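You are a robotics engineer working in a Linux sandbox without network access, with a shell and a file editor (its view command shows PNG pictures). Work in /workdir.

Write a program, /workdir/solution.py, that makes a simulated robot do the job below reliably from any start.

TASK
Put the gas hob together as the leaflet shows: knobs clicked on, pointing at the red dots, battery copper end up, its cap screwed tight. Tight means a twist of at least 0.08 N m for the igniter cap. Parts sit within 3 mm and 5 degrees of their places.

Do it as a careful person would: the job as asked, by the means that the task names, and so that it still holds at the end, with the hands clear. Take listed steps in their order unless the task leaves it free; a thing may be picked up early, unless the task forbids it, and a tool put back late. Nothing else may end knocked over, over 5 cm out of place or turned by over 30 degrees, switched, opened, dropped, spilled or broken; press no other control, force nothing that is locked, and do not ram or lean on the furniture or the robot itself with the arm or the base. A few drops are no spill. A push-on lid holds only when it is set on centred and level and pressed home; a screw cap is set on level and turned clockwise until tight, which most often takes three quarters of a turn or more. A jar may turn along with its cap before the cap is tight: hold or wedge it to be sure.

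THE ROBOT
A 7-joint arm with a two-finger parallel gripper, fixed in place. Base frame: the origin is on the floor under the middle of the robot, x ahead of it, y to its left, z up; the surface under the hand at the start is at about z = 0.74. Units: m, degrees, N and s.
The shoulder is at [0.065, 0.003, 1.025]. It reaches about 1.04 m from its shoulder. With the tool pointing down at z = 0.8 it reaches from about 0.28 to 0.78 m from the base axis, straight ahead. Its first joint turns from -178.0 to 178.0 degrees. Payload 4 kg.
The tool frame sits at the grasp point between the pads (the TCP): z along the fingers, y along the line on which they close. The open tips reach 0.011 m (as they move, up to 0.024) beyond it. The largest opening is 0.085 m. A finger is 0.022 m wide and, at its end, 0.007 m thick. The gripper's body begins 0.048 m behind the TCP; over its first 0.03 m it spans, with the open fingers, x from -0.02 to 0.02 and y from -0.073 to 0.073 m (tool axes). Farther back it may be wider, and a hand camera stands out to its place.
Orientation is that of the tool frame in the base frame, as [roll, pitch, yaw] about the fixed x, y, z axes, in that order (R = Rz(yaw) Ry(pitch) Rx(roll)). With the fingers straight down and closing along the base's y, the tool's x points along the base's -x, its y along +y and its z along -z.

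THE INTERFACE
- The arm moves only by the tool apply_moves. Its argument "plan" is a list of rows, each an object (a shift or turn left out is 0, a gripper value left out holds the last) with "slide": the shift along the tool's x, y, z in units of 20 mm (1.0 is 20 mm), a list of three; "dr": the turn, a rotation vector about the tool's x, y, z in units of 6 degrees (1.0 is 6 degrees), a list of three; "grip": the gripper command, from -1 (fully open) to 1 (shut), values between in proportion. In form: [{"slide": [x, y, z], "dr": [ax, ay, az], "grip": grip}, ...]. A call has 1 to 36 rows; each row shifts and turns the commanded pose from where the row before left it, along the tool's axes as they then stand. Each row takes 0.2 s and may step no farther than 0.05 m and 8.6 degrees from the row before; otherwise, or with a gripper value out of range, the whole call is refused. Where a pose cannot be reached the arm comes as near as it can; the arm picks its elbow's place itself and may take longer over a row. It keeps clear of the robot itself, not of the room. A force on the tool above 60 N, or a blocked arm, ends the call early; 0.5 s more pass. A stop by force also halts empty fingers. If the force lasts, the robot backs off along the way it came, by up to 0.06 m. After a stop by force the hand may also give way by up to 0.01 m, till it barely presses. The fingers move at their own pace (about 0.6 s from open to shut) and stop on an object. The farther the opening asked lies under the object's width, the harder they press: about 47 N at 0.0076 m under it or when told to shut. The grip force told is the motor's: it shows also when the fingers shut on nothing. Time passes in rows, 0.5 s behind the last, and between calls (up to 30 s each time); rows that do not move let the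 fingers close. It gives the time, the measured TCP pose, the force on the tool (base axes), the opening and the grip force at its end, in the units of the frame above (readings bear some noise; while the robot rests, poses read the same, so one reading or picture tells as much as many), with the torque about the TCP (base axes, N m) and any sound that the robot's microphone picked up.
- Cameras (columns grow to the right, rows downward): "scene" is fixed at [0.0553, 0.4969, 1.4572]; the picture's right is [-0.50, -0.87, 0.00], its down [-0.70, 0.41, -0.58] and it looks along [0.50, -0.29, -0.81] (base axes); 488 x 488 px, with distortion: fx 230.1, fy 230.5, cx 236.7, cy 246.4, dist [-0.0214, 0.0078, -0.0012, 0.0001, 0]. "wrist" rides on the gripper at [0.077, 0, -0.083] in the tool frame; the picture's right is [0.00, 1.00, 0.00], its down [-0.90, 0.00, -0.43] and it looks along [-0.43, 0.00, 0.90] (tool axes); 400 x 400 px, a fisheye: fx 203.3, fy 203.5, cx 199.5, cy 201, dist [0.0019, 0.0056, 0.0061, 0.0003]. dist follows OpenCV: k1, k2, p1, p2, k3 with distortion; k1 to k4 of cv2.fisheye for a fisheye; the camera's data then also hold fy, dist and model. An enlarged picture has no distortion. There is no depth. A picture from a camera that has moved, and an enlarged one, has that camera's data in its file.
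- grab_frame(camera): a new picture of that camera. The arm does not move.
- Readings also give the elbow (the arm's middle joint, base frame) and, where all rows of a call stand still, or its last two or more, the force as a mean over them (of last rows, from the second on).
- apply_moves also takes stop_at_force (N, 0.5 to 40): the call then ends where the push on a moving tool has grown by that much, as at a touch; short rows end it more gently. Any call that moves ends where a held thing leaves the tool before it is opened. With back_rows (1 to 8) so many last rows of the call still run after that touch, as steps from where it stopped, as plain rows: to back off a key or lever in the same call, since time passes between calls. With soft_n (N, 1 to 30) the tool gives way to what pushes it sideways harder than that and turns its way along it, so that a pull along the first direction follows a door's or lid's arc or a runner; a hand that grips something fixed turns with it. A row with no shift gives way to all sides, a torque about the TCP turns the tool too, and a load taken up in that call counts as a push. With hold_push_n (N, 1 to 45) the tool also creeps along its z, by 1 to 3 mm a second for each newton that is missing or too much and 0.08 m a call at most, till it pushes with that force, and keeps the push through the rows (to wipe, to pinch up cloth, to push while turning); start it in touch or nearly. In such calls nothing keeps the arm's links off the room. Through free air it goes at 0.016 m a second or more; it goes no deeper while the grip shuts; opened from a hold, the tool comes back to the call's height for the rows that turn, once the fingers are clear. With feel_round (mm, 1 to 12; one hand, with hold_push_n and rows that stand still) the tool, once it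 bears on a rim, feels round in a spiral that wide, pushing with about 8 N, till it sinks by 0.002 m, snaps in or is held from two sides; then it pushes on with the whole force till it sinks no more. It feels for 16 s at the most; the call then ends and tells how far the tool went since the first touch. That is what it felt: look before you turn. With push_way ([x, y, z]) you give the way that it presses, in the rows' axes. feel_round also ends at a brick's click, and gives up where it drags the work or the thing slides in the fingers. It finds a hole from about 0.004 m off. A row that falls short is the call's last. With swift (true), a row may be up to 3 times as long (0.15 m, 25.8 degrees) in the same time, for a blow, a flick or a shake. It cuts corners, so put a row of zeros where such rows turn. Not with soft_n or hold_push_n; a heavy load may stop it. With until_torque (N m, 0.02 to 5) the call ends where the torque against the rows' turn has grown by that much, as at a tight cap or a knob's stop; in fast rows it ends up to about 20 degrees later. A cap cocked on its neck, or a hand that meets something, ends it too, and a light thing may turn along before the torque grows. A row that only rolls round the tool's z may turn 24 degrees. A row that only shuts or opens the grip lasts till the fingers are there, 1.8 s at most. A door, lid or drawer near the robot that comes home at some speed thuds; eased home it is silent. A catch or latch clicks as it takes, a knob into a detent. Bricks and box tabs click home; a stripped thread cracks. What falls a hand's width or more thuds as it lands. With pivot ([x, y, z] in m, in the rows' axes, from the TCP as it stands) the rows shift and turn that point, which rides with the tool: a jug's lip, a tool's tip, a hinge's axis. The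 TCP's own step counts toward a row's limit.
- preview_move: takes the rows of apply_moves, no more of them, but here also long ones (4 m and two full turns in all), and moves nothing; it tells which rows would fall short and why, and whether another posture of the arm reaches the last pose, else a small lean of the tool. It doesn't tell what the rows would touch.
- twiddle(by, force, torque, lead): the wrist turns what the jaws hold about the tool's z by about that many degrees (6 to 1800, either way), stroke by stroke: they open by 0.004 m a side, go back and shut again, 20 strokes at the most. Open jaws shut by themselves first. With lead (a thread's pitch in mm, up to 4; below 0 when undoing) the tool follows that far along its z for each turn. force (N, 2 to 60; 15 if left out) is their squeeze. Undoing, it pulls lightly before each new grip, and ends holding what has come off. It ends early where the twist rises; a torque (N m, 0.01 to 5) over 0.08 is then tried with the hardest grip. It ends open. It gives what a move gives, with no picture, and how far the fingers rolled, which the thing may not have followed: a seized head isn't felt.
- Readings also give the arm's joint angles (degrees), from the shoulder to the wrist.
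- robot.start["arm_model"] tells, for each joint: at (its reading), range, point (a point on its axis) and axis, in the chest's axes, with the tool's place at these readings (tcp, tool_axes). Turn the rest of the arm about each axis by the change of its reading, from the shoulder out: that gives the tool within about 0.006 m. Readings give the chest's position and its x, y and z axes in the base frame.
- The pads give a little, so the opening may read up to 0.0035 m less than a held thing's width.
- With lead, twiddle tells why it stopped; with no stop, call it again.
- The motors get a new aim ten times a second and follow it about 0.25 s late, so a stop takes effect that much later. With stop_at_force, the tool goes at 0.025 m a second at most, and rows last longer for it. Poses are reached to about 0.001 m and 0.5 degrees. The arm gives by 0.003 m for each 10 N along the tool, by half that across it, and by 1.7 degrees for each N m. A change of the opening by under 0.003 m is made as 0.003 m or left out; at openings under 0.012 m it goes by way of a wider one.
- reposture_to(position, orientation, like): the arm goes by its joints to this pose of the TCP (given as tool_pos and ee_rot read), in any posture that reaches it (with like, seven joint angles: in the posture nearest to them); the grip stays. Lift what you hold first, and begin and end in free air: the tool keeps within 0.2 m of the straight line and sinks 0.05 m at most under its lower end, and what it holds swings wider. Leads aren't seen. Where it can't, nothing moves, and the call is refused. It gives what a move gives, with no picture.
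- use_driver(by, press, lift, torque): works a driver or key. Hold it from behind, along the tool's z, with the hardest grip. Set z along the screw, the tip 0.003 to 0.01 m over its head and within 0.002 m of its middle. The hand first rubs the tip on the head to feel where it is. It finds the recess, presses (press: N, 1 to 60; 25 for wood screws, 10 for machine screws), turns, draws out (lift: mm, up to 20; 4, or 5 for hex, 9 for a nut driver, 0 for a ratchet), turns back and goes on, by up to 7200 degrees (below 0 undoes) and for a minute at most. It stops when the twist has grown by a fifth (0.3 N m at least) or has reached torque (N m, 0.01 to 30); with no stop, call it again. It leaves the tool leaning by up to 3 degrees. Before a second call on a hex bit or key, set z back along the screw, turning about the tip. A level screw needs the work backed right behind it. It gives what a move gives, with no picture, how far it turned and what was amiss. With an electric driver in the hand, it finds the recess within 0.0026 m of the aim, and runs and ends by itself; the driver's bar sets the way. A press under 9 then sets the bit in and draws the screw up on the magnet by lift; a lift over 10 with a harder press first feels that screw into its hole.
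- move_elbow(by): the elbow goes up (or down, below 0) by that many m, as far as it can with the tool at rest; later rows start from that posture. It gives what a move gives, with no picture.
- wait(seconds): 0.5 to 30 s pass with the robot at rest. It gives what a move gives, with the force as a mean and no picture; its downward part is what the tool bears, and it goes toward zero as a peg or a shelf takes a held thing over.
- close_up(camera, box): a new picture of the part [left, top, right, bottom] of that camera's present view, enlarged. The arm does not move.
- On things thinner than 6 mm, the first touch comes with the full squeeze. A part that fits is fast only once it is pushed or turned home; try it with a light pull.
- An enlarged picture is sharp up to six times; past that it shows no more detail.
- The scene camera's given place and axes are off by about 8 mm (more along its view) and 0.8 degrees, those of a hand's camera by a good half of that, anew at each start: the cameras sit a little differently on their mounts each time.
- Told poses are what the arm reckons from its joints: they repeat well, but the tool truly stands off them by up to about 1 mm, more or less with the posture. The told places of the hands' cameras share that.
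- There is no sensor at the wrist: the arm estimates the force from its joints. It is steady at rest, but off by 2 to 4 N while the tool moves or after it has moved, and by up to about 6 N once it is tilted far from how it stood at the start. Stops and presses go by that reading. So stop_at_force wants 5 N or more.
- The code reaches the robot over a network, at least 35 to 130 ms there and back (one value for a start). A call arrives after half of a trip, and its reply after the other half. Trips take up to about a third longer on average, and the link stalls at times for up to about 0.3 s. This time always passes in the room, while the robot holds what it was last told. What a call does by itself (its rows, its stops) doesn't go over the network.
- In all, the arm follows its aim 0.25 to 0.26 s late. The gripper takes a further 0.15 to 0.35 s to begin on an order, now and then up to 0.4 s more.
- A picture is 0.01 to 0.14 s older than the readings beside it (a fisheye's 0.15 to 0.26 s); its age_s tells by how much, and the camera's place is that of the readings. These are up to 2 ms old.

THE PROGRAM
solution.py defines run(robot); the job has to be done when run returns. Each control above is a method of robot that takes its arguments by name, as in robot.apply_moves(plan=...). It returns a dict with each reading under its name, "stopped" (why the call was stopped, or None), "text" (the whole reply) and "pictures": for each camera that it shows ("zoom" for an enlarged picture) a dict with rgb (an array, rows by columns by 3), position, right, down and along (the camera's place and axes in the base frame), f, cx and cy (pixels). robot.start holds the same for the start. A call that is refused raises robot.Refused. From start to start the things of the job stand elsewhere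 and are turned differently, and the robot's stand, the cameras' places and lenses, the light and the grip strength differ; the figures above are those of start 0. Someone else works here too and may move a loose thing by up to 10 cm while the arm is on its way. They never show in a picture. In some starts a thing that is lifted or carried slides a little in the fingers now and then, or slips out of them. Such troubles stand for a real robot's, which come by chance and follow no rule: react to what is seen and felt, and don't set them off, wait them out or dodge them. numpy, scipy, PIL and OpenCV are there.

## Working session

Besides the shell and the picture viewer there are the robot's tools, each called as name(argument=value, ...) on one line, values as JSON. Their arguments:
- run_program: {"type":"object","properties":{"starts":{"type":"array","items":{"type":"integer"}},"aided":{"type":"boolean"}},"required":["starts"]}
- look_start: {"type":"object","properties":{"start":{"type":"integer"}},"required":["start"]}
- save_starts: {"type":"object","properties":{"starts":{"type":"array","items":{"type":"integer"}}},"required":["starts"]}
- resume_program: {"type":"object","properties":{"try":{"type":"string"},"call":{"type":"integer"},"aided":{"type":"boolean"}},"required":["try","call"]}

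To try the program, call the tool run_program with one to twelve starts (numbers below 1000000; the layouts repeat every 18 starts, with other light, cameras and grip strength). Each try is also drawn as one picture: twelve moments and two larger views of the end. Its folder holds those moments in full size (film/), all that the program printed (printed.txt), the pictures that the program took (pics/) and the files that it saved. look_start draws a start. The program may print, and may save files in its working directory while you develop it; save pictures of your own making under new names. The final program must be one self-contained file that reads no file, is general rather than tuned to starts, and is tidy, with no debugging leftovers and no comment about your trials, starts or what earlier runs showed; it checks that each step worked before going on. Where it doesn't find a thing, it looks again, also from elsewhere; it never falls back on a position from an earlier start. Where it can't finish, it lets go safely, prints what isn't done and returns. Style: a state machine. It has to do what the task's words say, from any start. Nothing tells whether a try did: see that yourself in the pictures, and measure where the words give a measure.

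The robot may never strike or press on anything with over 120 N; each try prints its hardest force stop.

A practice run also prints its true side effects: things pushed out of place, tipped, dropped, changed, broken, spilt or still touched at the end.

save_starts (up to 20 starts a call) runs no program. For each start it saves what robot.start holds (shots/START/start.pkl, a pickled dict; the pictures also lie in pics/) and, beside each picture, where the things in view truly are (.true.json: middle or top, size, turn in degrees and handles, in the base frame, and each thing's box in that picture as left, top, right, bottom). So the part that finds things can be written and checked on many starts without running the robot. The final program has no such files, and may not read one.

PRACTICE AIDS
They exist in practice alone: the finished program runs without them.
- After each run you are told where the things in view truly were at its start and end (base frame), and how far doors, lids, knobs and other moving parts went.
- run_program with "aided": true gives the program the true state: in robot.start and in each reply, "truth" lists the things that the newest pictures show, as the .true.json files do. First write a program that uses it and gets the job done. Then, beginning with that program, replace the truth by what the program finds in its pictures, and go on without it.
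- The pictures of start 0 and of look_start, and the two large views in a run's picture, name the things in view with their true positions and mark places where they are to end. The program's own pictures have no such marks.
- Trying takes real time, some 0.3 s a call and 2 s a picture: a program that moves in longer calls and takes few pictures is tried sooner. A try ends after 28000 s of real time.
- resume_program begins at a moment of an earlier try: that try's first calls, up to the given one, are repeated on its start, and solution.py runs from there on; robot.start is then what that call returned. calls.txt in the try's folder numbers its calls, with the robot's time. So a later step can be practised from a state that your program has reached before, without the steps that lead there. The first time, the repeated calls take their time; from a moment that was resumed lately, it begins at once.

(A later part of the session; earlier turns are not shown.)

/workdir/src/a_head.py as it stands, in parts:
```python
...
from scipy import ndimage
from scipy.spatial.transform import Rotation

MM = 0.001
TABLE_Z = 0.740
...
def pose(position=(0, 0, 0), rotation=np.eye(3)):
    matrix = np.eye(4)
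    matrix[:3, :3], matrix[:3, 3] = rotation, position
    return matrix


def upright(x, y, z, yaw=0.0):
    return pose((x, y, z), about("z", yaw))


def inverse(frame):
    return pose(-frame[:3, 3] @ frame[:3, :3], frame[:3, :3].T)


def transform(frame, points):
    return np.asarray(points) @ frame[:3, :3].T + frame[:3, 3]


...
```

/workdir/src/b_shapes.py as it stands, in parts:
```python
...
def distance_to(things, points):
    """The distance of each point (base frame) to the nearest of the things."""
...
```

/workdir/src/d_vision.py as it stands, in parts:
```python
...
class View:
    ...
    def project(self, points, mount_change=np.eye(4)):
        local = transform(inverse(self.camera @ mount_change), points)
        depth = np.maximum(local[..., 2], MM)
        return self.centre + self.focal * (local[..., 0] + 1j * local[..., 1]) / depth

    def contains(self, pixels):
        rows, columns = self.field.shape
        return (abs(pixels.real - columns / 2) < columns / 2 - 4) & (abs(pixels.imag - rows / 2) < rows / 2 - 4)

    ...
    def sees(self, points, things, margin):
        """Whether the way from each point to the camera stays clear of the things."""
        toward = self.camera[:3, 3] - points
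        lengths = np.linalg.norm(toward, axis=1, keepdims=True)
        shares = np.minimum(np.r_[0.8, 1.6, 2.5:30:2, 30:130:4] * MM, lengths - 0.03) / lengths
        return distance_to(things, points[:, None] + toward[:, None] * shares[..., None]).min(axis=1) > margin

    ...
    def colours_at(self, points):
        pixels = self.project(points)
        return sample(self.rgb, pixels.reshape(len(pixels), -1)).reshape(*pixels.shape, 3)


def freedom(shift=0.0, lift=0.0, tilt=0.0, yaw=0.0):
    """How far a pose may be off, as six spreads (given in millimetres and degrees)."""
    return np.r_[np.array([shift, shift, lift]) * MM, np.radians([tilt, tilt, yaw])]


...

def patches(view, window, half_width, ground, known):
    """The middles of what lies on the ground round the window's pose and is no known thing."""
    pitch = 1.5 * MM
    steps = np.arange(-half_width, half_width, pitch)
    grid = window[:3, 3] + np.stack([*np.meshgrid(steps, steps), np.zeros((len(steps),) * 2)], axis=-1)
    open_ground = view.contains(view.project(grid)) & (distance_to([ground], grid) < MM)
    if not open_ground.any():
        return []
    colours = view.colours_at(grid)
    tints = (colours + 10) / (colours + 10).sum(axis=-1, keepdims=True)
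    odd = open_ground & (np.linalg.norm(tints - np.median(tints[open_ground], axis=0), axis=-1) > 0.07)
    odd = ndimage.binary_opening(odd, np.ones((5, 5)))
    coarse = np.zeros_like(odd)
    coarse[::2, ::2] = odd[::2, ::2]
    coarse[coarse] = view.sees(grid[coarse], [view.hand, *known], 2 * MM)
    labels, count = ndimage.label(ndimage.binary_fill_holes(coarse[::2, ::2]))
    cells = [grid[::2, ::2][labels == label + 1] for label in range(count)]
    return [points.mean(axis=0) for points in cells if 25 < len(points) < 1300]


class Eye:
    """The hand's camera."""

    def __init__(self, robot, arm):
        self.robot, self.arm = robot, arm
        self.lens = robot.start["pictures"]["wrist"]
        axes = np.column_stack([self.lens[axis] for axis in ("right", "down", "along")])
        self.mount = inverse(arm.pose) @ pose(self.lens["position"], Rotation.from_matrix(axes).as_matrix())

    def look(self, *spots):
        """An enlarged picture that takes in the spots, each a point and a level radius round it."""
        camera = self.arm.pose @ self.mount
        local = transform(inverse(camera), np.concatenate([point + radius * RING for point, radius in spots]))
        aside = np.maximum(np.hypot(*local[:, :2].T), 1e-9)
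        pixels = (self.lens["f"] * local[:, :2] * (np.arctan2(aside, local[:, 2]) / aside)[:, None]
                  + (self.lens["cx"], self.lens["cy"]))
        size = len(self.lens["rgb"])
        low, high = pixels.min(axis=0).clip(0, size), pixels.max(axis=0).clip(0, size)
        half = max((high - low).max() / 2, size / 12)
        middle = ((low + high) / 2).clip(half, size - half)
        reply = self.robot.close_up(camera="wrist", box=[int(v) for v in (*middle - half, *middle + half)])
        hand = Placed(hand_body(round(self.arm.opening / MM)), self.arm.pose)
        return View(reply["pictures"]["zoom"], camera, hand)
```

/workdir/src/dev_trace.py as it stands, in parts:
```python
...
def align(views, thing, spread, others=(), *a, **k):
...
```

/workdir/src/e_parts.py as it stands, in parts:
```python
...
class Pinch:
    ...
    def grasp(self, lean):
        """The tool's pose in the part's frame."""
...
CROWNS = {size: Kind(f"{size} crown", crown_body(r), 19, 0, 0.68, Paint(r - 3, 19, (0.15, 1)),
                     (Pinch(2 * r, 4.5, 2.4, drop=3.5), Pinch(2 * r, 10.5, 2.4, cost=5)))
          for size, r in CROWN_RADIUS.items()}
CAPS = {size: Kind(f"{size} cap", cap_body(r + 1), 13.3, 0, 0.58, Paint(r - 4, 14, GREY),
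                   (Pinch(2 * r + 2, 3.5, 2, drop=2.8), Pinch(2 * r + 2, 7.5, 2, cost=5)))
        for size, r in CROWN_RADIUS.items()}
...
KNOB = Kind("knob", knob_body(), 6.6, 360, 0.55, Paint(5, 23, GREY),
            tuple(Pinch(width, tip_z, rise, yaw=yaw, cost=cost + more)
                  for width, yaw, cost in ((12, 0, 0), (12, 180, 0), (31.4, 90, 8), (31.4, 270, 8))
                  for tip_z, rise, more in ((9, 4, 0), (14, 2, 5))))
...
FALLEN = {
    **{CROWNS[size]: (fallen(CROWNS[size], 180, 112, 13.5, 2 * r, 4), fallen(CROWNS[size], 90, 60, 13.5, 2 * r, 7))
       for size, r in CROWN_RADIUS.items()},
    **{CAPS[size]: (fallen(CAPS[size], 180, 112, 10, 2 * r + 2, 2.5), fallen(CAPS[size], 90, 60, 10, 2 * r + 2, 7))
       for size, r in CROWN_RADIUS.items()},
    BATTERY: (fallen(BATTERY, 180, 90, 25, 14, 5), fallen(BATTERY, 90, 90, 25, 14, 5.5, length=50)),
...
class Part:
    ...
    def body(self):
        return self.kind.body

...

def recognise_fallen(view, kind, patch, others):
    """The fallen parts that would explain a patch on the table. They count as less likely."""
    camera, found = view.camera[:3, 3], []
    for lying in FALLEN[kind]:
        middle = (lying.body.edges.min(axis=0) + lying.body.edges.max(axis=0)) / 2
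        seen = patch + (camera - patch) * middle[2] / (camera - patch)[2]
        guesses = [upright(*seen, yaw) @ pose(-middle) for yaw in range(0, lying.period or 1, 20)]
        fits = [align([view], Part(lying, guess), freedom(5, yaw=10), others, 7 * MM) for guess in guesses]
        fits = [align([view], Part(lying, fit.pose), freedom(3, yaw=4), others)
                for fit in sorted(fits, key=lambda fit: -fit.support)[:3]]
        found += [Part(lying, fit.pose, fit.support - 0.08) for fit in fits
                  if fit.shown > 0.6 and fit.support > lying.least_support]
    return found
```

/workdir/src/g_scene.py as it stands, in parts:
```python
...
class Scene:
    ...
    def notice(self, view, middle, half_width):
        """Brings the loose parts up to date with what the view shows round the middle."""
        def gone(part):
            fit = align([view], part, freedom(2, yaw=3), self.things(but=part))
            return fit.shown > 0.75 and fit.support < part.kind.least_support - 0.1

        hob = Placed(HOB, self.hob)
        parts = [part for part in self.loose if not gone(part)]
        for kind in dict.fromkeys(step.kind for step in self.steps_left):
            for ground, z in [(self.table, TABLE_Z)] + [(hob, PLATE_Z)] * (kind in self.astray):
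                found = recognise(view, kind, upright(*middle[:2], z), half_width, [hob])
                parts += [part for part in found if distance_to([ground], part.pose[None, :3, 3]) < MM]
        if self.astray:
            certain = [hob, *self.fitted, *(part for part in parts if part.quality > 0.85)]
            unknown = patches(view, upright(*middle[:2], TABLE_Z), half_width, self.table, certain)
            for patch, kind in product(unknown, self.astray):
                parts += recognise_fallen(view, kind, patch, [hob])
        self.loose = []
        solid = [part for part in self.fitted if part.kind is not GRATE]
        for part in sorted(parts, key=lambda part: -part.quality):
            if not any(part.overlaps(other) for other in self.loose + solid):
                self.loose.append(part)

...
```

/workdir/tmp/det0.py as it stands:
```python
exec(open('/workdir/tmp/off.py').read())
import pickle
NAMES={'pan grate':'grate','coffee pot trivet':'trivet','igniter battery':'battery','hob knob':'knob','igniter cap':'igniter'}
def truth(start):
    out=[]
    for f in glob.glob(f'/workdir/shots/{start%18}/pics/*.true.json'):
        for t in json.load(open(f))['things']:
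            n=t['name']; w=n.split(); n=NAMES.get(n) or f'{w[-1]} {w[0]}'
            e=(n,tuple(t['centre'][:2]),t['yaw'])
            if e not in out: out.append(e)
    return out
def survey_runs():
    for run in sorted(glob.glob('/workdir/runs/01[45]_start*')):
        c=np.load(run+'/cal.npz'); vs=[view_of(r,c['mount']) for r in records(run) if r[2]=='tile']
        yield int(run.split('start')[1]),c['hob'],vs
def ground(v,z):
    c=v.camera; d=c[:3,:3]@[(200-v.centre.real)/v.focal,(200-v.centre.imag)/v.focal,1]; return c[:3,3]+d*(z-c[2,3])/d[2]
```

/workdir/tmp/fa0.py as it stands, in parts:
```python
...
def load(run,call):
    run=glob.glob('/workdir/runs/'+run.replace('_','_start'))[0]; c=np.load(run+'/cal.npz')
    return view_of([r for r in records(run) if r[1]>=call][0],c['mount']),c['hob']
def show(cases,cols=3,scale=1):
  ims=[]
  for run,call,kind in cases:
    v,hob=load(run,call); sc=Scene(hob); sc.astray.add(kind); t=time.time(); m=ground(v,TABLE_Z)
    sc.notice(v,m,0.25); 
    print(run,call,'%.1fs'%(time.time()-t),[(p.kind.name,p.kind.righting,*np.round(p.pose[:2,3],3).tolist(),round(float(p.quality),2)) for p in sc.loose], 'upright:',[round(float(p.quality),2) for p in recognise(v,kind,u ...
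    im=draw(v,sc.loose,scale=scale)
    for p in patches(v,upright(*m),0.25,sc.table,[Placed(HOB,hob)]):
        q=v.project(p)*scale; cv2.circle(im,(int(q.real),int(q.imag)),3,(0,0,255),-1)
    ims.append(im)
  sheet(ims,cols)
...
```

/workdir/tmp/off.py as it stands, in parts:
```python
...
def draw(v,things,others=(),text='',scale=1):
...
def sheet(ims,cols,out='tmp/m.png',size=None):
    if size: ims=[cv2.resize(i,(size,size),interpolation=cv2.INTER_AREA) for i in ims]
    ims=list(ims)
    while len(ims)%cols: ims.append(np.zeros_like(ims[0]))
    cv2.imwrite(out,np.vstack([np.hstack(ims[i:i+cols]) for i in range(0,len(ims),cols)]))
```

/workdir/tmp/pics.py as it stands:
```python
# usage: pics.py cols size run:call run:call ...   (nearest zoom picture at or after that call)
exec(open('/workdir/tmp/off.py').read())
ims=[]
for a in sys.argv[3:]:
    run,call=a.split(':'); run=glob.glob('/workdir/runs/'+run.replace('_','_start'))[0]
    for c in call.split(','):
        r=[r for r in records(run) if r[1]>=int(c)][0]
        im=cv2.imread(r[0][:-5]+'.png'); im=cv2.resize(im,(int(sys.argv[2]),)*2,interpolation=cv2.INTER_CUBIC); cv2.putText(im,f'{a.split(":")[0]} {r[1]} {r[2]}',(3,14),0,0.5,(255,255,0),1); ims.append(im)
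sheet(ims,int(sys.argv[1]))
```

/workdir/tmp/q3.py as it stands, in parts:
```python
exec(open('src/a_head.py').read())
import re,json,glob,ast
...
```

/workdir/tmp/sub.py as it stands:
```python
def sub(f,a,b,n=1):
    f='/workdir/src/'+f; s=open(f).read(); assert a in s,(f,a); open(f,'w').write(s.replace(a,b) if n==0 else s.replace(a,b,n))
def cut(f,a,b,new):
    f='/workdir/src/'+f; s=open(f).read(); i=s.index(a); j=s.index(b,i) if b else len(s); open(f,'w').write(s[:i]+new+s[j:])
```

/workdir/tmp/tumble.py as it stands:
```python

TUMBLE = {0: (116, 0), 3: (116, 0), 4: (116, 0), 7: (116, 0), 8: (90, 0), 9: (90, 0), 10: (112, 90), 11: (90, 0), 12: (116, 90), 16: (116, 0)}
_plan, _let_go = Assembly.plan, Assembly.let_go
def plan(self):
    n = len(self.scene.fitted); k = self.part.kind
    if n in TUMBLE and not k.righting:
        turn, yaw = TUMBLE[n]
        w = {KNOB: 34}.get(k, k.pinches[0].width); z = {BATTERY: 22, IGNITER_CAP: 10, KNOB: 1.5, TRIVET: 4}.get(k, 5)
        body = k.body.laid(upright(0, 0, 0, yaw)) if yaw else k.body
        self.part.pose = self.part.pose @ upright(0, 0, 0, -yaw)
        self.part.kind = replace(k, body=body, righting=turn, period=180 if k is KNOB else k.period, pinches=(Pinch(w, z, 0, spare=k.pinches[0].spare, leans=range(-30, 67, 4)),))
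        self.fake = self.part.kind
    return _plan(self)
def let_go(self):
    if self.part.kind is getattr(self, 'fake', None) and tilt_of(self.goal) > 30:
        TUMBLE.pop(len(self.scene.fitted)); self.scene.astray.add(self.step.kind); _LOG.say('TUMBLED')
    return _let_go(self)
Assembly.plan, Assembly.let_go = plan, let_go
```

```bash
cd /workdir; for s in 1 4; do grep -E "^   #" runs/021_start$s/log.txt | cut -c5-170 | sed -n 7,42p; echo; done; grep -E "^(4[0-9]|5[0-3]) " runs/021_start1/log.txt | sed 's/ M \[[^]]*\]//' | cut -c1-200
```

```text
 plan -> APPROACH 0.4s ==== large crown/116 at [0.284, 0.404, 0.74] fitting False pinch w60 yaw0 lean -2 cost 1.3
 approach fit s0.97 v1.00 d [0.3, -0.1, 0.0] r [0.0, 0.0, 0.0]
 approach -> GRIP 0.1s 
 grip -> CARRY 0.0s 
 carry -> AIM 0.0s 
 held s0.98 v0.97 d [-0.2, -1.1, -0.0] r [0.2, 0.2, -0.0]
 aim -> SEAT 0.1s 
 seat -> LET_GO 0.0s height left -0.0
 let_go -> CHOOSE 0.0s 
 choose -> PLAN 2.3s 
 plan -> APPROACH 0.1s ==== large crown/116 at [0.35, 0.47, 0.74] fitting False pinch w60 yaw0 lean 62 cost 16.0
 approach fit s0.94 v1.00 d [0.6, 0.1, 0.0] r [0.0, 0.0, 0.0]
 approach -> GRIP 0.1s 
 grip -> CARRY 0.0s 
 carry -> AIM 0.0s 
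 held s0.97 v0.97 d [0.4, -0.6, -0.7] r [0.1, -0.2, -0.2]
 aim -> SEAT 0.1s 
 seat -> LET_GO 0.0s height left 0.3
 TUMBLED
 let_go -> CHOOSE 0.0s 
 choose -> CHOOSE 3.6s 
 choose -> SURVEY 0.0s 
 survey -> CHOOSE 40.4s [('igniter cap', 0, 0.576, -0.5, 0.74, 0.99), ('grate', 0, 0.705, -0.334, 0.74, 0.99), ('grate', 0, 0.698, 0.448, 0.74, 0.98), ('battery', 0, 
 choose -> SURVEY 0.0s 
 survey -> CHOOSE 39.9s [('battery', 0, 0.429, -0.448, 0.74, 0.99), ('igniter cap', 0, 0.576, -0.5, 0.74, 0.99), ('grate', 0, 0.705, -0.334, 0.74, 0.99), ('grate', 0,
 choose -> CHOOSE 2.6s 
 choose -> SURVEY 0.0s 
 survey -> CHOOSE 39.8s [('battery', 0, 0.43, -0.448, 0.74, 1.0), ('igniter cap', 0, 0.576, -0.5, 0.74, 0.99), ('grate', 0, 0.705, -0.334, 0.74, 0.99), ('grate', 0, 0
 choose -> SURVEY 0.0s 
 finish -> DONE 0.0s 

 plan -> APPROACH 0.4s ==== large crown/116 at [0.224, 0.271, 0.74] fitting False pinch w60 yaw0 lean -2 cost 1.3
 approach fit s0.98 v1.00 d [-0.5, 0.5, 0.0] r [0.0, 0.0, -0.0]
 approach -> GRIP 0.1s 
 grip -> CARRY 0.0s 
 carry -> AIM 0.0s 
 held s0.99 v0.98 d [0.1, -0.3, 0.1] r [-0.0, 0.1, 0.0]
 aim -> SEAT 0.1s 
 seat -> LET_GO 0.0s height left 0.5
 let_go -> CHOOSE 0.0s 
 choose -> PLAN 2.4s 
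 plan -> APPROACH 0.1s ==== large crown/116 at [0.24, 0.599, 0.74] fitting False pinch w60 yaw0 lean 66 cost 16.2
 approach fit s0.96 v1.00 d [-0.9, 0.6, 0.0] r [0.0, 0.0, -0.0]
 approach -> GRIP 0.1s 
 grip -> CARRY 0.0s 
 carry -> AIM 0.0s 
 held s0.96 v0.98 d [0.4, 0.3, -0.0] r [-0.0, 0.2, 0.0]
 aim -> SEAT 0.1s 
 seat -> LET_GO 0.0s height left 0.1
 TUMBLED
 let_go -> CHOOSE 0.0s 
 choose -> CHOOSE 3.0s 
 choose -> SURVEY 0.0s 
 survey -> CHOOSE 40.3s [('battery', 0, 0.418, -0.547, 0.74, 0.97), ('igniter cap', 0, 0.474, -0.584, 0.74, 0.97), ('grate', 0, 0.573, 0.372, 0.74, 0.96), ('grate', 0
 choose -> CHOOSE 2.5s 
 choose -> SURVEY 0.0s 
 survey -> CHOOSE 38.8s [('grate', 0, 0.589, -0.395, 0.74, 0.98), ('grate', 0, 0.573, 0.372, 0.74, 0.97), ('igniter cap', 0, 0.474, -0.584, 0.74, 0.97), ('trivet', 0,
 choose -> PLAN 3.4s 
 plan -> CHOOSE 41.4s 
 choose -> PLAN 4.5s 
 plan -> CHOOSE 42.6s 
 choose -> PLAN 3.3s 
 plan -> CHOOSE 39.3s 
 choose -> PLAN 3.9s 
 plan -> CHOOSE 42.4s 
 choose -> PLAN 3.7s 
 plan -> CHOOSE 34.5s 

40 apply plan=3 t93.8 [279.5, 394.4, 764.0] [179.9, 1.9, 60.1] F [0.5, 0.7, 0.6] w 59.2 g 41.4 q [60, 43, -1, 103, 2, 36, -2]  
41 apply plan=6 t95.5 [278.5, 394.3, 868.7] [179.9, 1.9, 60.0] F [1.1, 1.7, -1.8] w 59.2 g 42.2 q [60, 32, -2, 98, 2, 52, -2]  
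42 apply plan=5 t97.1 [345.3, 460.6, 868.3] [179.9, 1.9, 60.1] F [0.4, 0.3, -1.7] w 59.2 g 41.0 q [57, 42, -2, 78, 2, 61, 1]  
43 close_up {'box': [110, 103, 292, 285]}
44 apply plan=29 stop_at_force=6 t103.8 [344.1, 460.8, 763.9] [179.8, 1.5, 60.1] F [1.0, 0.9, 1.7] w 59.2 g 40.9 q [58, 50, -1, 84, 1, 47, 1] stopped in row 29: the force on the tool changed by as muc
45 apply plan=3 t105.3 [344.1, 460.8, 763.8] [179.8, 1.5, 60.1] F [1.0, 1.3, 1.2] w 76.4 g 0.0 q [58, 50, -1, 84, 1, 47, 1]  
46 apply plan=6 t107.1 [344.4, 461.4, 813.7] [179.8, 1.5, 60.1] F [0.1, 1.5, 1.3] w 76.4 g 0.0 q [58, 46, -1, 82, 1, 53, 1]  
47 apply plan=10 t109.7 [334.6, 445.5, 1080.2] [179.8, -11.0, 58.1] F [1.0, 2.5, -0.4] w 76.4 g 0.1 q [57, 21, -3, 75, 1, 73, -1]  
48 close_up {'box': [132, 96, 266, 229]}
49 apply plan=24 t117.6 [359.1, 464.2, 823.1] [-179.9, -62.1, 149.8] F [-0.2, 0.2, 0.4] w 76.4 g 0.2 q [14, 77, -42, 62, -15, 77, 119]  
50 close_up {'box': [140, 220, 262, 342]}
51 apply plan=16 stop_at_force=6 t121.5 [359.7, 464.8, 762.7] [-179.9, -62.1, 149.8] F [1.0, -0.3, 0.5] w 76.4 g 0.2 q [15, 83, -41, 59, -13, 76, 122]  
52 apply plan=3 t123.5 [359.9, 464.7, 762.5] [-179.8, -62.1, 149.8] F [1.4, 0.0, 0.4] w 59.6 g 42.1 q [15, 83, -41, 59, -13, 76, 122]  
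53 apply plan=6 t125.3 [358.8, 464.6, 867.4] [-179.8, -62.1, 149.7] F [-0.6, 0.1, -3.3] w 59.6 g 41.5 q [14, 73, -44, 62, -15, 79, 116]  
```

```bash
cd /workdir; python tmp/pics.py 4 400 021_1:50,55,60,140 021_4:50,55,60,150;  grep -E "^(5[4-9]|6[0-1]) " runs/021_start1/log.txt | sed 's/ M \[[^]]*\]//' | cut -c1-200
```

```text
54 apply plan=21 t130.1 [303.0, 405.8, 843.6] [-179.7, 54.0, -164.8] F [1.1, 2.1, -0.3] w 59.6 g 41.1 q [102, 43, 16, 127, 97, 41, 11]  
55 close_up {'box': [101, 114, 301, 315]}
56 apply plan=20 stop_at_force=6 t135.1 [303.1, 405.8, 775.6] [-179.8, 54.1, -164.9] F [2.3, 2.7, 2.0] w 59.6 g 41.7 q [100, 55, 14, 126, 106, 43, -4] stopped in row 20: the force on the tool changed 
57 apply plan=3 t136.6 [303.1, 405.8, 775.6] [-179.8, 54.1, -164.9] F [2.2, 2.6, 2.3] w 76.0 g 0.1 q [100, 55, 14, 126, 106, 43, -4]  
58 apply plan=6 t138.4 [302.3, 405.7, 824.8] [-179.8, 54.1, -164.9] F [1.3, 1.7, 0.4] w 76.0 g 0.1 q [101, 46, 15, 127, 100, 42, 7]  
59 apply plan=31 t145.5 [312.3, 386.8, 1080.0] [-179.9, -8.4, 56.8] F [1.1, 0.9, -0.2] w 76.0 g 0.1 q [51, 15, -8, 84, 2, 73, -2]  
60 close_up {'box': [132, 87, 267, 222]}
61 apply plan=10 t151.8 [307.5, 218.5, 1079.7] [-180.0, -1.7, 3.8] F [0.5, 3.2, 1.1] w 76.0 g 0.0 q [42, 2, 0, 98, 1, 78, -39]  
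```

View /workdir/tmp/m.png

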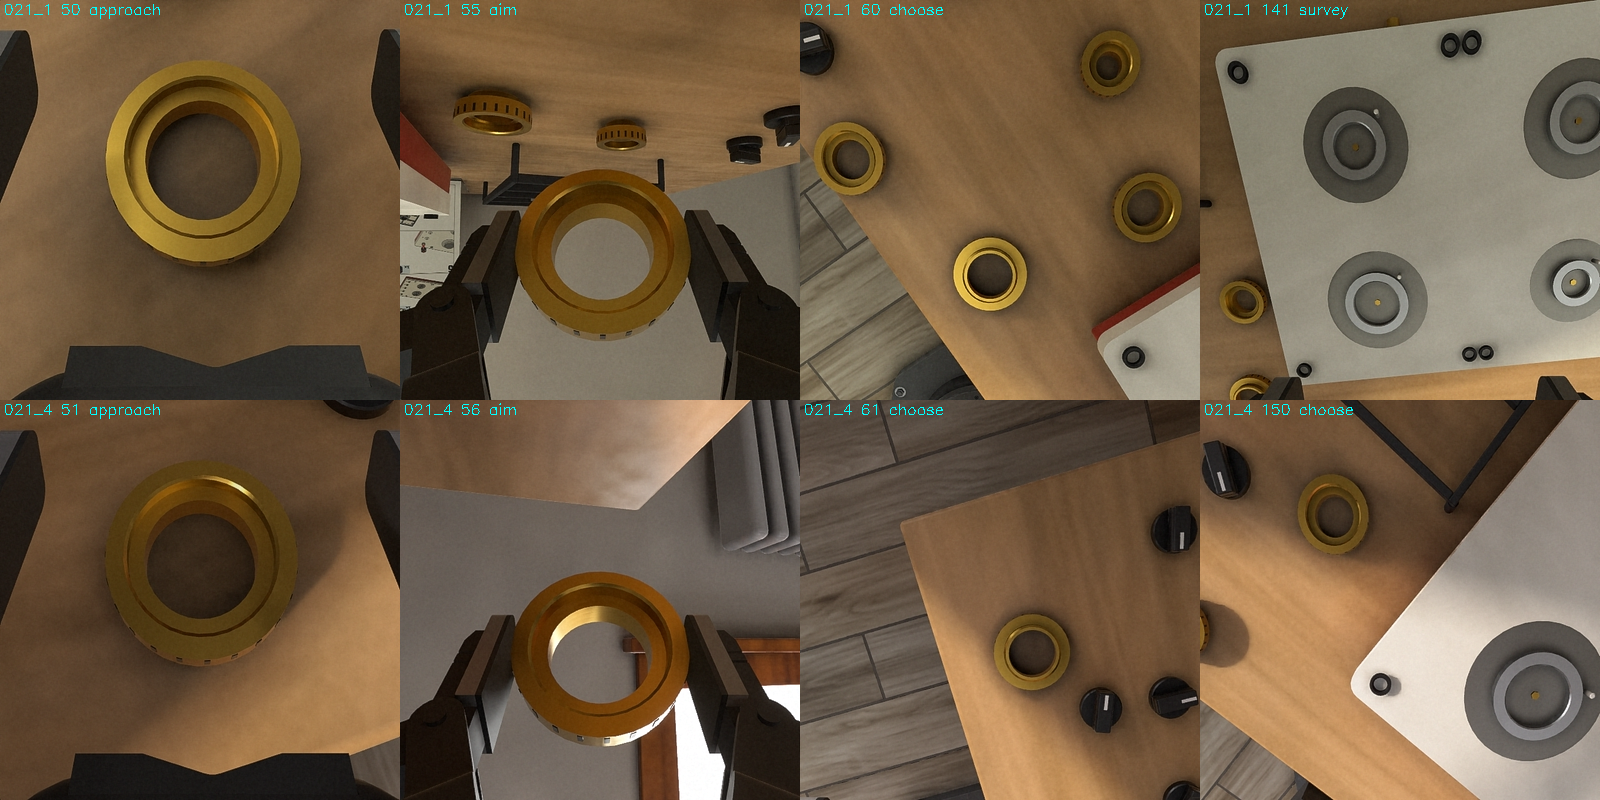

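```bash
cd /workdir; cat > tmp/fa1.py <<'EOF'
exec(open('/workdir/tmp/fa0.py').read())
ims=[]
for run,call,xy in (('021_1',60,(0.299,0.387)),('021_4',61,(0.252,0.575)),('021_4',150,(0.372,0.338)),('018_12',71,(0.341,0.612))):
    v,hob=load(run,call); c=v.rgb; t=(c+10)/(c+10).sum(-1,keepdims=True); d=np.linalg.norm(t-np.median(t.reshape(-1,3),axis=0),axis=-1)
    ims.append(cv2.applyColorMap((d/0.14*255).clip(0,255).astype(np.uint8),cv2.COLORMAP_JET))
    k=FALLEN[CROWNS['large']][0]; f=align([v],Part(k,upright(*xy,TABLE_Z)),freedom(3)); print(f.support,f.shown)
    ims.append(draw(v,[Part(k,f.pose)]))
sheet(ims,4)
EOF
python tmp/fa1.py; grep "survey ->" runs/021_start4/log.txt | tail -1 | tr ')' '\n' | grep crown
```

```text
0.8333333333333334 1.0
0.863013698630137 1.0
0.4652777777777778 1.0
0.44366197183098594 1.0
, ('medium crown', 0, 0.224, 0.386, 0.74, 0.86
, ('medium crown', 0, 0.372, 0.337, 0.74, 0.84
, ('small crown', 0, 0.59, 0.533, 0.74, 0.84
, ('large crown', 60, 0.34, 0.242, 0.74, 0.66
```

View /workdir/tmp/m.png

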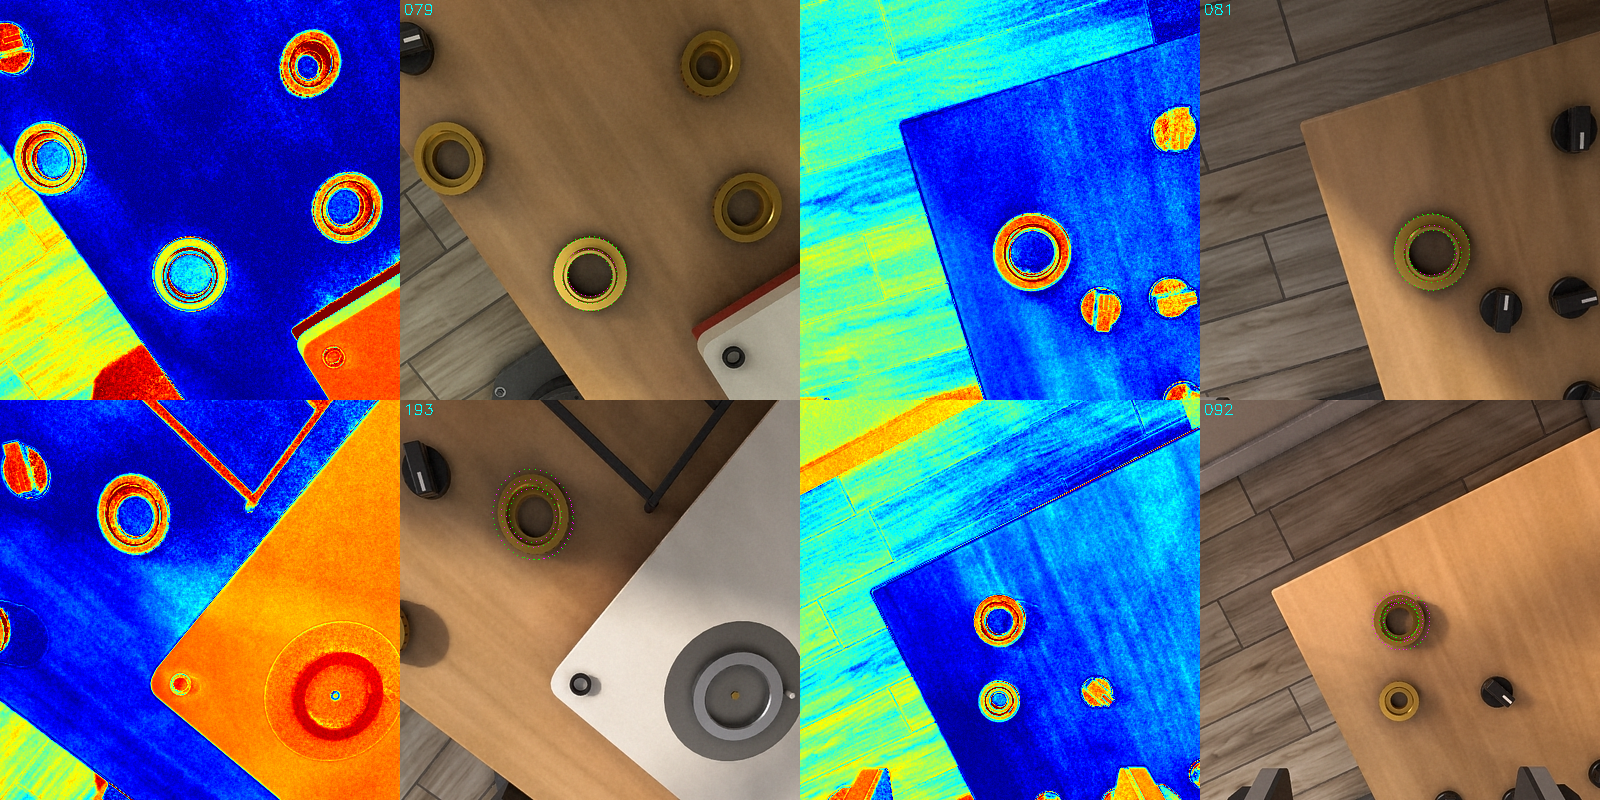

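```bash
cd /workdir; python - <<'EOF'
exec(open('/workdir/tmp/sub.py').read())
cut('d_vision.py','def patches','class Eye','''def patches(view, window, half_width, ground, known):
    """The middle and area of each patch round the window's pose that is not ground, nor a known thing."""
    pitch = 2 * MM
    steps = np.arange(-half_width, half_width, pitch)
    grid = window[:3, 3] + np.stack([*np.meshgrid(steps, steps), np.zeros((len(steps),) * 2)], axis=-1)
    on_ground = view.contains(view.project(grid)) & (distance_to([ground], grid) < MM)
    if not on_ground.any():
        return []
    colours = view.colours_at(grid) + 10
    tints = colours / colours.sum(axis=-1, keepdims=True)
    odd = on_ground & (np.linalg.norm(tints - np.median(tints[on_ground], axis=0), axis=-1) > 0.06)
    odd[odd] = view.sees(grid[odd], [view.hand, *known], 2 * MM)
    odd = ndimage.binary_opening(ndimage.binary_fill_holes(ndimage.binary_closing(odd)), np.ones((4, 4)))
    labels, count = ndimage.label(odd)
    cells = [grid[labels == label + 1] for label in range(count)]
    return [(points.mean(axis=0), len(points) * pitch ** 2) for points in cells]


''')
cut('e_parts.py',"def recognise_fallen",None,'''def recognise_fallen(view, kind, patch, area, others):
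    """The fallen parts that would explain a patch on the table. They count as less likely."""
    camera, found = view.camera[:3, 3], []
    for lying in FALLEN[kind]:
        edges = lying.body.edges
        if not 0.5 < area / ConvexHull(edges[:, :2]).volume < 2.5:
            continue
        middle = (edges.min(axis=0) + edges.max(axis=0)) / 2
        seen = patch + (camera - patch) * middle[2] / (camera - patch)[2]
        guesses = [upright(*seen, yaw) @ pose(-middle) for yaw in range(0, lying.period or 1, 20)]
        fits = [align([view], Part(lying, guess), freedom(5, yaw=10), others, 7 * MM) for guess in guesses]
        fits = [align([view], Part(lying, fit.pose), freedom(3, yaw=4), others)
                for fit in sorted(fits, key=lambda fit: -fit.support)[:3]]
        found += [Part(lying, fit.pose, fit.support - 0.08) for fit in fits
                  if fit.shown > 0.6 and fit.support > lying.least_support
                  and distance_to(others, transform(fit.pose, edges)).min() > -2 * MM]
    return found
''')
sub('a_head.py','from scipy.spatial.transform','from scipy.spatial import ConvexHull\nfrom scipy.spatial.transform')
sub('g_scene.py','recognise_fallen(view, kind, patch, [hob])','recognise_fallen(view, kind, *patch, [hob])')
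EOF
sed -i 's/for p in patches(/for p,_ in patches(/' tmp/fa0.py
cat > tmp/fa1.py <<'EOF'
exec(open('/workdir/tmp/fa0.py').read())
L=CROWNS['large']
show([('021_1',60,L),('021_4',61,L),('021_4',150,L),('021_1',141,L),('018_12',223,KNOB),('017_6',154,CAPS['small'])],3)
EOF
python tmp/fa1.py | cut -c1-330;  ./build.sh tmp/tumble.py
```

```text
021_1 60 3.7s [('small crown', 0, 0.457, 0.466, 0.85), ('medium crown', 0, 0.259, 0.519, 0.79), ('medium crown', 0, 0.43, 0.363, 0.77), ('large crown', 112, 0.299, 0.386, 0.76), ('knob', 0, 0.28, 0.599, 0.56)] upright: []
021_4 61 3.0s [('knob', 0, 0.294, 0.515, 0.9), ('knob', 0, 0.351, 0.508, 0.81), ('large crown', 112, 0.252, 0.575, 0.78), ('knob', 0, 0.382, 0.635, 0.74)] upright: []
021_4 150 5.3s [('knob', 0, 0.342, 0.417, 0.81), ('medium crown', 0, 0.372, 0.337, 0.76)] upright: []
021_1 141 4.1s [('medium crown', 0, 0.43, 0.364, 0.86)] upright: []
018_12 223 3.8s [('knob', 0, 0.405, 0.499, 0.91), ('knob', 70, 0.369, 0.372, 0.91), ('knob', 0, 0.305, 0.402, 0.76)] upright: [0.76, 0.91]
017_6 154 4.0s [('small cap', 112, 0.333, -0.27, 0.8)] upright: [0.68]
1451 solution.py
```

run_program(starts=[1,4])

```text
start 1: the program ran to its end; ended at 1546 s after 363 calls; force stops 0; side effects: none; picture: runs/022_start1/film.png
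truly, at the start (base frame, m): large burner crown middle [0.284, 0.404, 0.749], turned -46.0 degrees; large burner cap middle [0.418, -0.344, 0.747], turned -88.0 degrees; medium burner crown middle [0.259, 0.519, 0.749], turned -146.0 degrees; medium burner cap middle [0.459, -0.25, 0.747], turned -93.0 degrees; small burner crown middle [0.456, 0.466, 0.749], turned -155.0 degrees; small burner cap middle [0.326, -0.25, 0.747], turned -137.0 degrees; medium burner crown middle [0.43, 0.363, 0.749], turned -50.0 degrees; medium burner cap middle [0.32, -0.34, 0.747], turned 31.0 degrees; pan grate middle [0.698, 0.447, 0.761], turned -99.0 degrees; pan grate middle [0.705, -0.334, 0.761], turned -85.0 degrees; coffee pot trivet middle [0.32, -0.468, 0.746], turned 68.0 degrees; igniter battery middle [0.429, -0.448, 0.765], turned -2.0 degrees; hob knob middle [0.279, 0.599, 0.751], turned -20.0 degrees; hob knob middle [0.474, 0.605, 0.751], turned -103.0 degrees; hob knob middle [0.374, 0.694, 0.751], turned 6.0 degrees; hob knob middle [0.399, 0.585, 0.751], turned 32.0 degrees
truly, at the end (base frame, m): large burner crown middle [0.427, 0.195, 0.821], turned -120.0 degrees; large burner cap middle [0.427, 0.195, 0.832], turned 57.0 degrees; medium burner crown middle [0.573, -0.005, 0.821], turned 140.0 degrees; medium burner cap middle [0.574, 0.195, 0.832], turned -3.0 degrees; small burner crown middle [0.427, -0.005, 0.821], turned -151.0 degrees; small burner cap middle [0.426, -0.005, 0.832], turned -17.0 degrees; medium burner crown middle [0.574, 0.195, 0.821], turned -95.0 degrees; medium burner cap middle [0.573, -0.005, 0.832], turned 91.0 degrees; pan grate middle [0.698, 0.447, 0.761], turned -99.0 degrees; pan grate middle [0.705, -0.334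, 0.761], turned -85.0 degrees; coffee pot trivet middle [0.32, -0.468, 0.746], turned 68.0 degrees; igniter battery middle [0.429, -0.448, 0.765], turned -2.0 degrees; hob knob middle [0.279, 0.599, 0.751], turned -20.0 degrees; hob knob middle [0.474, 0.605, 0.751], turned -103.0 degrees; hob knob middle [0.374, 0.694, 0.751], turned 6.0 degrees; hob knob middle [0.399, 0.585, 0.751], turned 32.0 degrees
Not done: battery, igniter cap, knob, knob, knob, knob, grate, grate, trivet

start 4: the program ran to its end; ended at 997 s after 373 calls; force stops 0; side effects: none; picture: runs/022_start4/film.png
truly, at the start (base frame, m): large burner crown middle [0.223, 0.271, 0.749], turned 92.0 degrees; large burner cap middle [0.366, -0.446, 0.747], turned -94.0 degrees; medium burner crown middle [0.224, 0.386, 0.749], turned 15.0 degrees; medium burner cap middle [0.295, -0.335, 0.747], turned -25.0 degrees; small burner crown middle [0.589, 0.533, 0.749], turned -157.0 degrees; small burner cap middle [0.231, -0.222, 0.747], turned 147.0 degrees; medium burner crown middle [0.372, 0.338, 0.749], turned -106.0 degrees; medium burner cap middle [0.263, -0.436, 0.747], turned 132.0 degrees; pan grate middle [0.572, 0.372, 0.761], turned -88.0 degrees; pan grate middle [0.588, -0.394, 0.761], turned -95.0 degrees; coffee pot trivet middle [0.27, -0.608, 0.746], turned 62.0 degrees; igniter battery middle [0.418, -0.546, 0.765], turned 170.0 degrees; hob knob middle [0.294, 0.515, 0.751], turned 70.0 degrees; hob knob middle [0.342, 0.417, 0.751], turned -128.0 degrees; hob knob middle [0.351, 0.508, 0.751], turned -2.0 degrees; hob knob middle [0.382, 0.635, 0.751], turned -104.0 degrees
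truly, at the end (base frame, m): 
Not done: large cap, medium cap, medium cap, small cap, battery, igniter cap, knob, knob, knob, knob, grate, grate, trivet
```

```bash
cd /workdir; for s in 1 4; do grep -E "^   #" runs/022_start$s/log.txt | grep -E "====|TUMBLED|RECOVER|plan -> CHOOSE|choose -> (CHOOSE|SURVEY)|recover" | cut -c6-140 | sed 's/plan -> APPROACH//' | uniq -c | head -48; echo; done
```

```text
      1  0.3s ==== large crown/116 at [0.284, 0.404, 0.74] fitting False pinch w60 yaw0 lean -2 cost 1.3
      1  0.1s ==== large crown/116 at [0.35, 0.47, 0.74] fitting False pinch w60 yaw0 lean 62 cost 16.0
      1 TUMBLED
      1  1.8s ==== large crown/112 at [0.296, 0.384, 0.74] fitting False pinch w60 yaw180 lean 0 cost 2.9
      1  0.1s ==== large crown/112 at [0.351, 0.472, 0.74] fitting False pinch w60 yaw0 lean 58 cost 15.8
      1 choose -> CHOOSE 2.7s 
      1  0.6s ==== large crown at [0.279, 0.394, 0.74] fitting True pinch w60 yaw0 lean 0 cost 3.2
      1  0.7s ==== medium crown at [0.43, 0.363, 0.74] fitting True pinch w52 yaw0 lean 0 cost 3.2
      1  0.7s ==== medium crown at [0.259, 0.519, 0.74] fitting True pinch w52 yaw0 lean 0 cost 3.2
      1  3.2s ==== small crown/116 at [0.457, 0.466, 0.74] fitting False pinch w42 yaw0 lean -2 cost 1.3
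      1  1.2s ==== small crown/116 at [0.351, 0.472, 0.74] fitting False pinch w42 yaw0 lean 62 cost 16.0
      1 TUMBLED
      1  1.0s ==== small crown/112 at [0.265, 0.494, 0.74] fitting False pinch w42 yaw0 lean 58 cost 16.8
      1  0.6s ==== small crown at [0.27, 0.493, 0.74] fitting True pinch w42 yaw0 lean 0 cost 3.3
      1  2.0s ==== large cap/116 at [0.418, -0.344, 0.74] fitting False pinch w62 yaw0 lean -2 cost 1.3
      1  0.1s ==== large cap/116 at [0.379, 0.44, 0.74] fitting False pinch w62 yaw0 lean 62 cost 15.6
      1 TUMBLED
      1  0.3s ==== large cap/112 at [0.362, 0.408, 0.74] fitting False pinch w62 yaw0 lean 66 cost 19.1
      1  0.5s ==== large cap at [0.351, 0.403, 0.74] fitting True pinch w62 yaw0 lean 0 cost 2.7
      1  0.4s ==== medium cap at [0.459, -0.25, 0.74] fitting True pinch w54 yaw0 lean 0 cost 3.1
      1  0.4s ==== medium cap at [0.32, -0.34, 0.74] fitting True pinch w54 yaw0 lean 0 cost 2.8
      1  5.5s ==== small cap/116 at [0.326, -0.25, 0.74] fitting False pinch w44 yaw0 lean 2 cost 1.4
      1  1.6s ==== small cap/116 at [0.41, -0.37, 0.74] fitting False pinch w44 yaw0 lean 62 cost 17.1
      1 TUMBLED
      1  11.9s ==== small cap/112 at [0.396, -0.339, 0.74] fitting False pinch w44 yaw180 lean 0 cost 3.3
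      1  1.5s ==== small cap/112 at [0.439, -0.37, 0.74] fitting False pinch w44 yaw0 lean 58 cost 17.4
      1  0.6s ==== small cap at [0.376, -0.338, 0.74] fitting True pinch w44 yaw0 lean 0 cost 2.9
      1 plan -> CHOOSE 66.1s 
      1 plan -> CHOOSE 65.0s 
      1 plan -> CHOOSE 62.2s 
      1 plan -> CHOOSE 64.8s 
      1 plan -> CHOOSE 64.1s 
      1 plan -> CHOOSE 58.0s 
      1 plan -> CHOOSE 60.6s 
      1 plan -> CHOOSE 70.3s 
      1 plan -> CHOOSE 64.2s 
      1 plan -> CHOOSE 60.5s 
      1 plan -> CHOOSE 60.1s 
      1 plan -> CHOOSE 63.0s 
      1 plan -> CHOOSE 54.1s 
      1 plan -> CHOOSE 63.2s 
      1 plan -> CHOOSE 62.1s 
      1 plan -> CHOOSE 61.9s 
      1 plan -> CHOOSE 64.4s 
      1 plan -> CHOOSE 65.8s 
      1 plan -> CHOOSE 57.2s 
      1 plan -> CHOOSE 65.3s 
      1 plan -> CHOOSE 64.7s 

      1  0.3s ==== large crown/116 at [0.224, 0.271, 0.74] fitting False pinch w60 yaw0 lean -2 cost 1.3
      1  0.1s ==== large crown/116 at [0.239, 0.6, 0.74] fitting False pinch w60 yaw0 lean 66 cost 16.2
      1 TUMBLED
      1  0.1s ==== large crown/112 at [0.248, 0.577, 0.74] fitting False pinch w60 yaw0 lean 58 cost 15.5
      1  0.5s ==== large crown at [0.256, 0.564, 0.74] fitting True pinch w60 yaw0 lean 0 cost 3.2
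      1  0.6s ==== medium crown at [0.373, 0.337, 0.74] fitting True pinch w52 yaw0 lean 0 cost 3.2
      1  0.6s ==== medium crown at [0.224, 0.385, 0.74] fitting True pinch w52 yaw0 lean 0 cost 3.2
      1  1.0s ==== small crown/116 at [0.589, 0.533, 0.74] fitting False pinch w42 yaw0 lean 62 cost 15.5
      1 TUMBLED
      1  2.0s ==== small crown/112 at [0.215, 0.417, 0.74] fitting False pinch w42 yaw180 lean 0 cost 3.3
      1  1.2s ==== small crown/112 at [0.24, 0.57, 0.74] fitting False pinch w42 yaw0 lean 62 cost 17.3
      1  0.6s ==== small crown at [0.221, 0.439, 0.74] fitting True pinch w42 yaw0 lean 0 cost 3.3
      1  4.5s ==== large cap/116 at [0.367, -0.445, 0.74] fitting False pinch w62 yaw0 lean -10 cost 2.9
      1  0.2s ==== large cap/116 at [0.24, 0.599, 0.74] fitting False pinch w62 yaw0 lean 66 cost 16.2
      1 TUMBLED
      1  2.6s ==== large cap/112 at [0.335, -0.416, 0.74] fitting False pinch w62 yaw180 lean 0 cost 2.9
      1  0.3s ==== large cap/112 at [0.361, -0.449, 0.74] fitting False pinch w62 yaw0 lean 66 cost 19.2
      1 aim -> RECOVER 0.3s 
      1 recover -> CHOOSE 2.1s [('grate', 0, 0.588, -0.394, 0.74, 0.98), ('battery', 0, 0.419, -0.545, 0.74, 0.97), ('grate', 0, 0.573, 0.372, 
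      1  2.0s ==== large cap/112 at [0.358, -0.452, 0.74] fitting False pinch w62 yaw180 lean 0 cost 2.9
      1  0.3s ==== large cap/112 at [0.36, -0.451, 0.74] fitting False pinch w62 yaw0 lean 66 cost 19.2
      1 aim -> RECOVER 0.4s 
      1 recover -> CHOOSE 2.8s [('grate', 0, 0.588, -0.394, 0.74, 0.98), ('battery', 0, 0.419, -0.545, 0.74, 0.97), ('grate', 0, 0.573, 0.372, 
      1  2.6s ==== large cap/112 at [0.353, -0.453, 0.74] fitting False pinch w62 yaw180 lean 0 cost 2.9
      1  0.4s ==== large cap/112 at [0.36, -0.451, 0.74] fitting False pinch w62 yaw0 lean 66 cost 19.2
      1 aim -> RECOVER 0.4s 
      1 recover -> CHOOSE 2.1s [('grate', 0, 0.588, -0.394, 0.74, 0.98), ('battery', 0, 0.419, -0.545, 0.74, 0.97), ('grate', 0, 0.573, 0.372, 
      1  2.0s ==== large cap/112 at [0.356, -0.454, 0.74] fitting False pinch w62 yaw180 lean 0 cost 2.9
      1  0.3s ==== large cap/112 at [0.36, -0.451, 0.74] fitting False pinch w62 yaw0 lean 66 cost 19.2
      1 aim -> RECOVER 0.4s 
      1 recover -> CHOOSE 2.5s [('grate', 0, 0.588, -0.394, 0.74, 0.98), ('battery', 0, 0.419, -0.545, 0.74, 0.97), ('grate', 0, 0.573, 0.372, 
      1  2.6s ==== large cap/112 at [0.356, -0.453, 0.74] fitting False pinch w62 yaw180 lean 0 cost 2.9
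      1  0.3s ==== large cap/112 at [0.36, -0.45, 0.74] fitting False pinch w62 yaw0 lean 66 cost 19.2
      1 aim -> RECOVER 0.4s 
      1 recover -> CHOOSE 2.7s [('grate', 0, 0.588, -0.394, 0.74, 0.98), ('battery', 0, 0.419, -0.545, 0.74, 0.97), ('grate', 0, 0.573, 0.372, 
      1  2.5s ==== large cap/112 at [0.356, -0.452, 0.74] fitting False pinch w62 yaw180 lean 0 cost 2.9
      1  0.3s ==== large cap/112 at [0.36, -0.451, 0.74] fitting False pinch w62 yaw0 lean 66 cost 19.2
      1 aim -> RECOVER 0.4s 
      1 recover -> CHOOSE 2.2s [('grate', 0, 0.588, -0.394, 0.74, 0.98), ('battery', 0, 0.419, -0.545, 0.74, 0.97), ('grate', 0, 0.573, 0.372, 
      1  0.3s ==== large cap/112 at [0.36, -0.452, 0.74] fitting False pinch w62 yaw0 lean 66 cost 19.6
```

```bash
cd /workdir; grep -B3 "aim -> RECOVER" runs/022_start4/log.txt | head -4 | cut -c1-200; n=$(grep -B3 "aim -> RECOVER" runs/022_start4/log.txt | grep close_up | head -1 | cut -d' ' -f1); cat > tmp/fa1.py <<EOF
exec(open('/workdir/tmp/fa0.py').read())
ims=[]; k=FALLEN[CAPS['large']][0]
for c in ($n-6,$n):
    v,hob=load('022_4',c); g=k.pinches[0].grasp(66)
    P=v.hand.pose@inverse(g) if c==$n else upright(0.361,-0.449,TABLE_Z)
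    f=align([v],Part(k,P),freedom(2,2,2)); print(f.support,f.shown)
    ims+= [v.rgb[:,:,::-1].astype(np.uint8), draw(v,[Part(k,f.pose)])]
sheet(ims,4)
EOF
python tmp/fa1.py; grep -E "held s|approach fit" runs/022_start[14]/log.txt | awk '{print $3=="held"?$4:$5}' | tr '\n' ' '
```

```text
   # carry -> AIM 0.0s 
214 close_up {'box': [102, 111, 300, 308]}
   # held s0.31 v1.00 d [2.4, 0.2, 3.5] r [-0.2, 24.5, 0.3]
   # aim -> RECOVER 0.3s 
0.8284313725490197 1.0
0.2694300518134715 0.9846938775510204
s0.98 s0.99 s0.95 s0.96 s0.87 s0.81 s0.92 s0.94 s0.99 s0.99 s1.00 s0.99 s0.99 s1.00 s0.99 s0.99 s0.98 s0.99 s0.91 s0.96 s1.00 s0.99 s0.97 s0.98 s0.90 s0.85 s0.85 s0.90 s0.94 s0.93 s0.90 s0.92 s0.92 s0.94 s0.91 s0.95 s0.95 s0.91 s0.91 s0.98 s0.94 s0.92 s0.90 s0.95 s0.98 s0.98 s0.97 s0.94 s0.97 s0.93 s0.99 s0.96 s0.99 s0.99 s0.99 s0.98 s0.97 s0.99 s0.89 s0.83 s0.95 s0.92 s0.99 s0.98 s0.93 s0.87 s0.72 s0.77 s0.77 s0.91 s0.95 s0.76 s0.31 s0.91 s0.98 s0.76 s0.39 s0.92 s0.96 s0.77 s0.37 s0.86 s0.95 s0.77 s0.38 s0.91 s0.96 s0.77 s0.36 s0.87 s0.96 s0.80 s0.35 s0.75 
```

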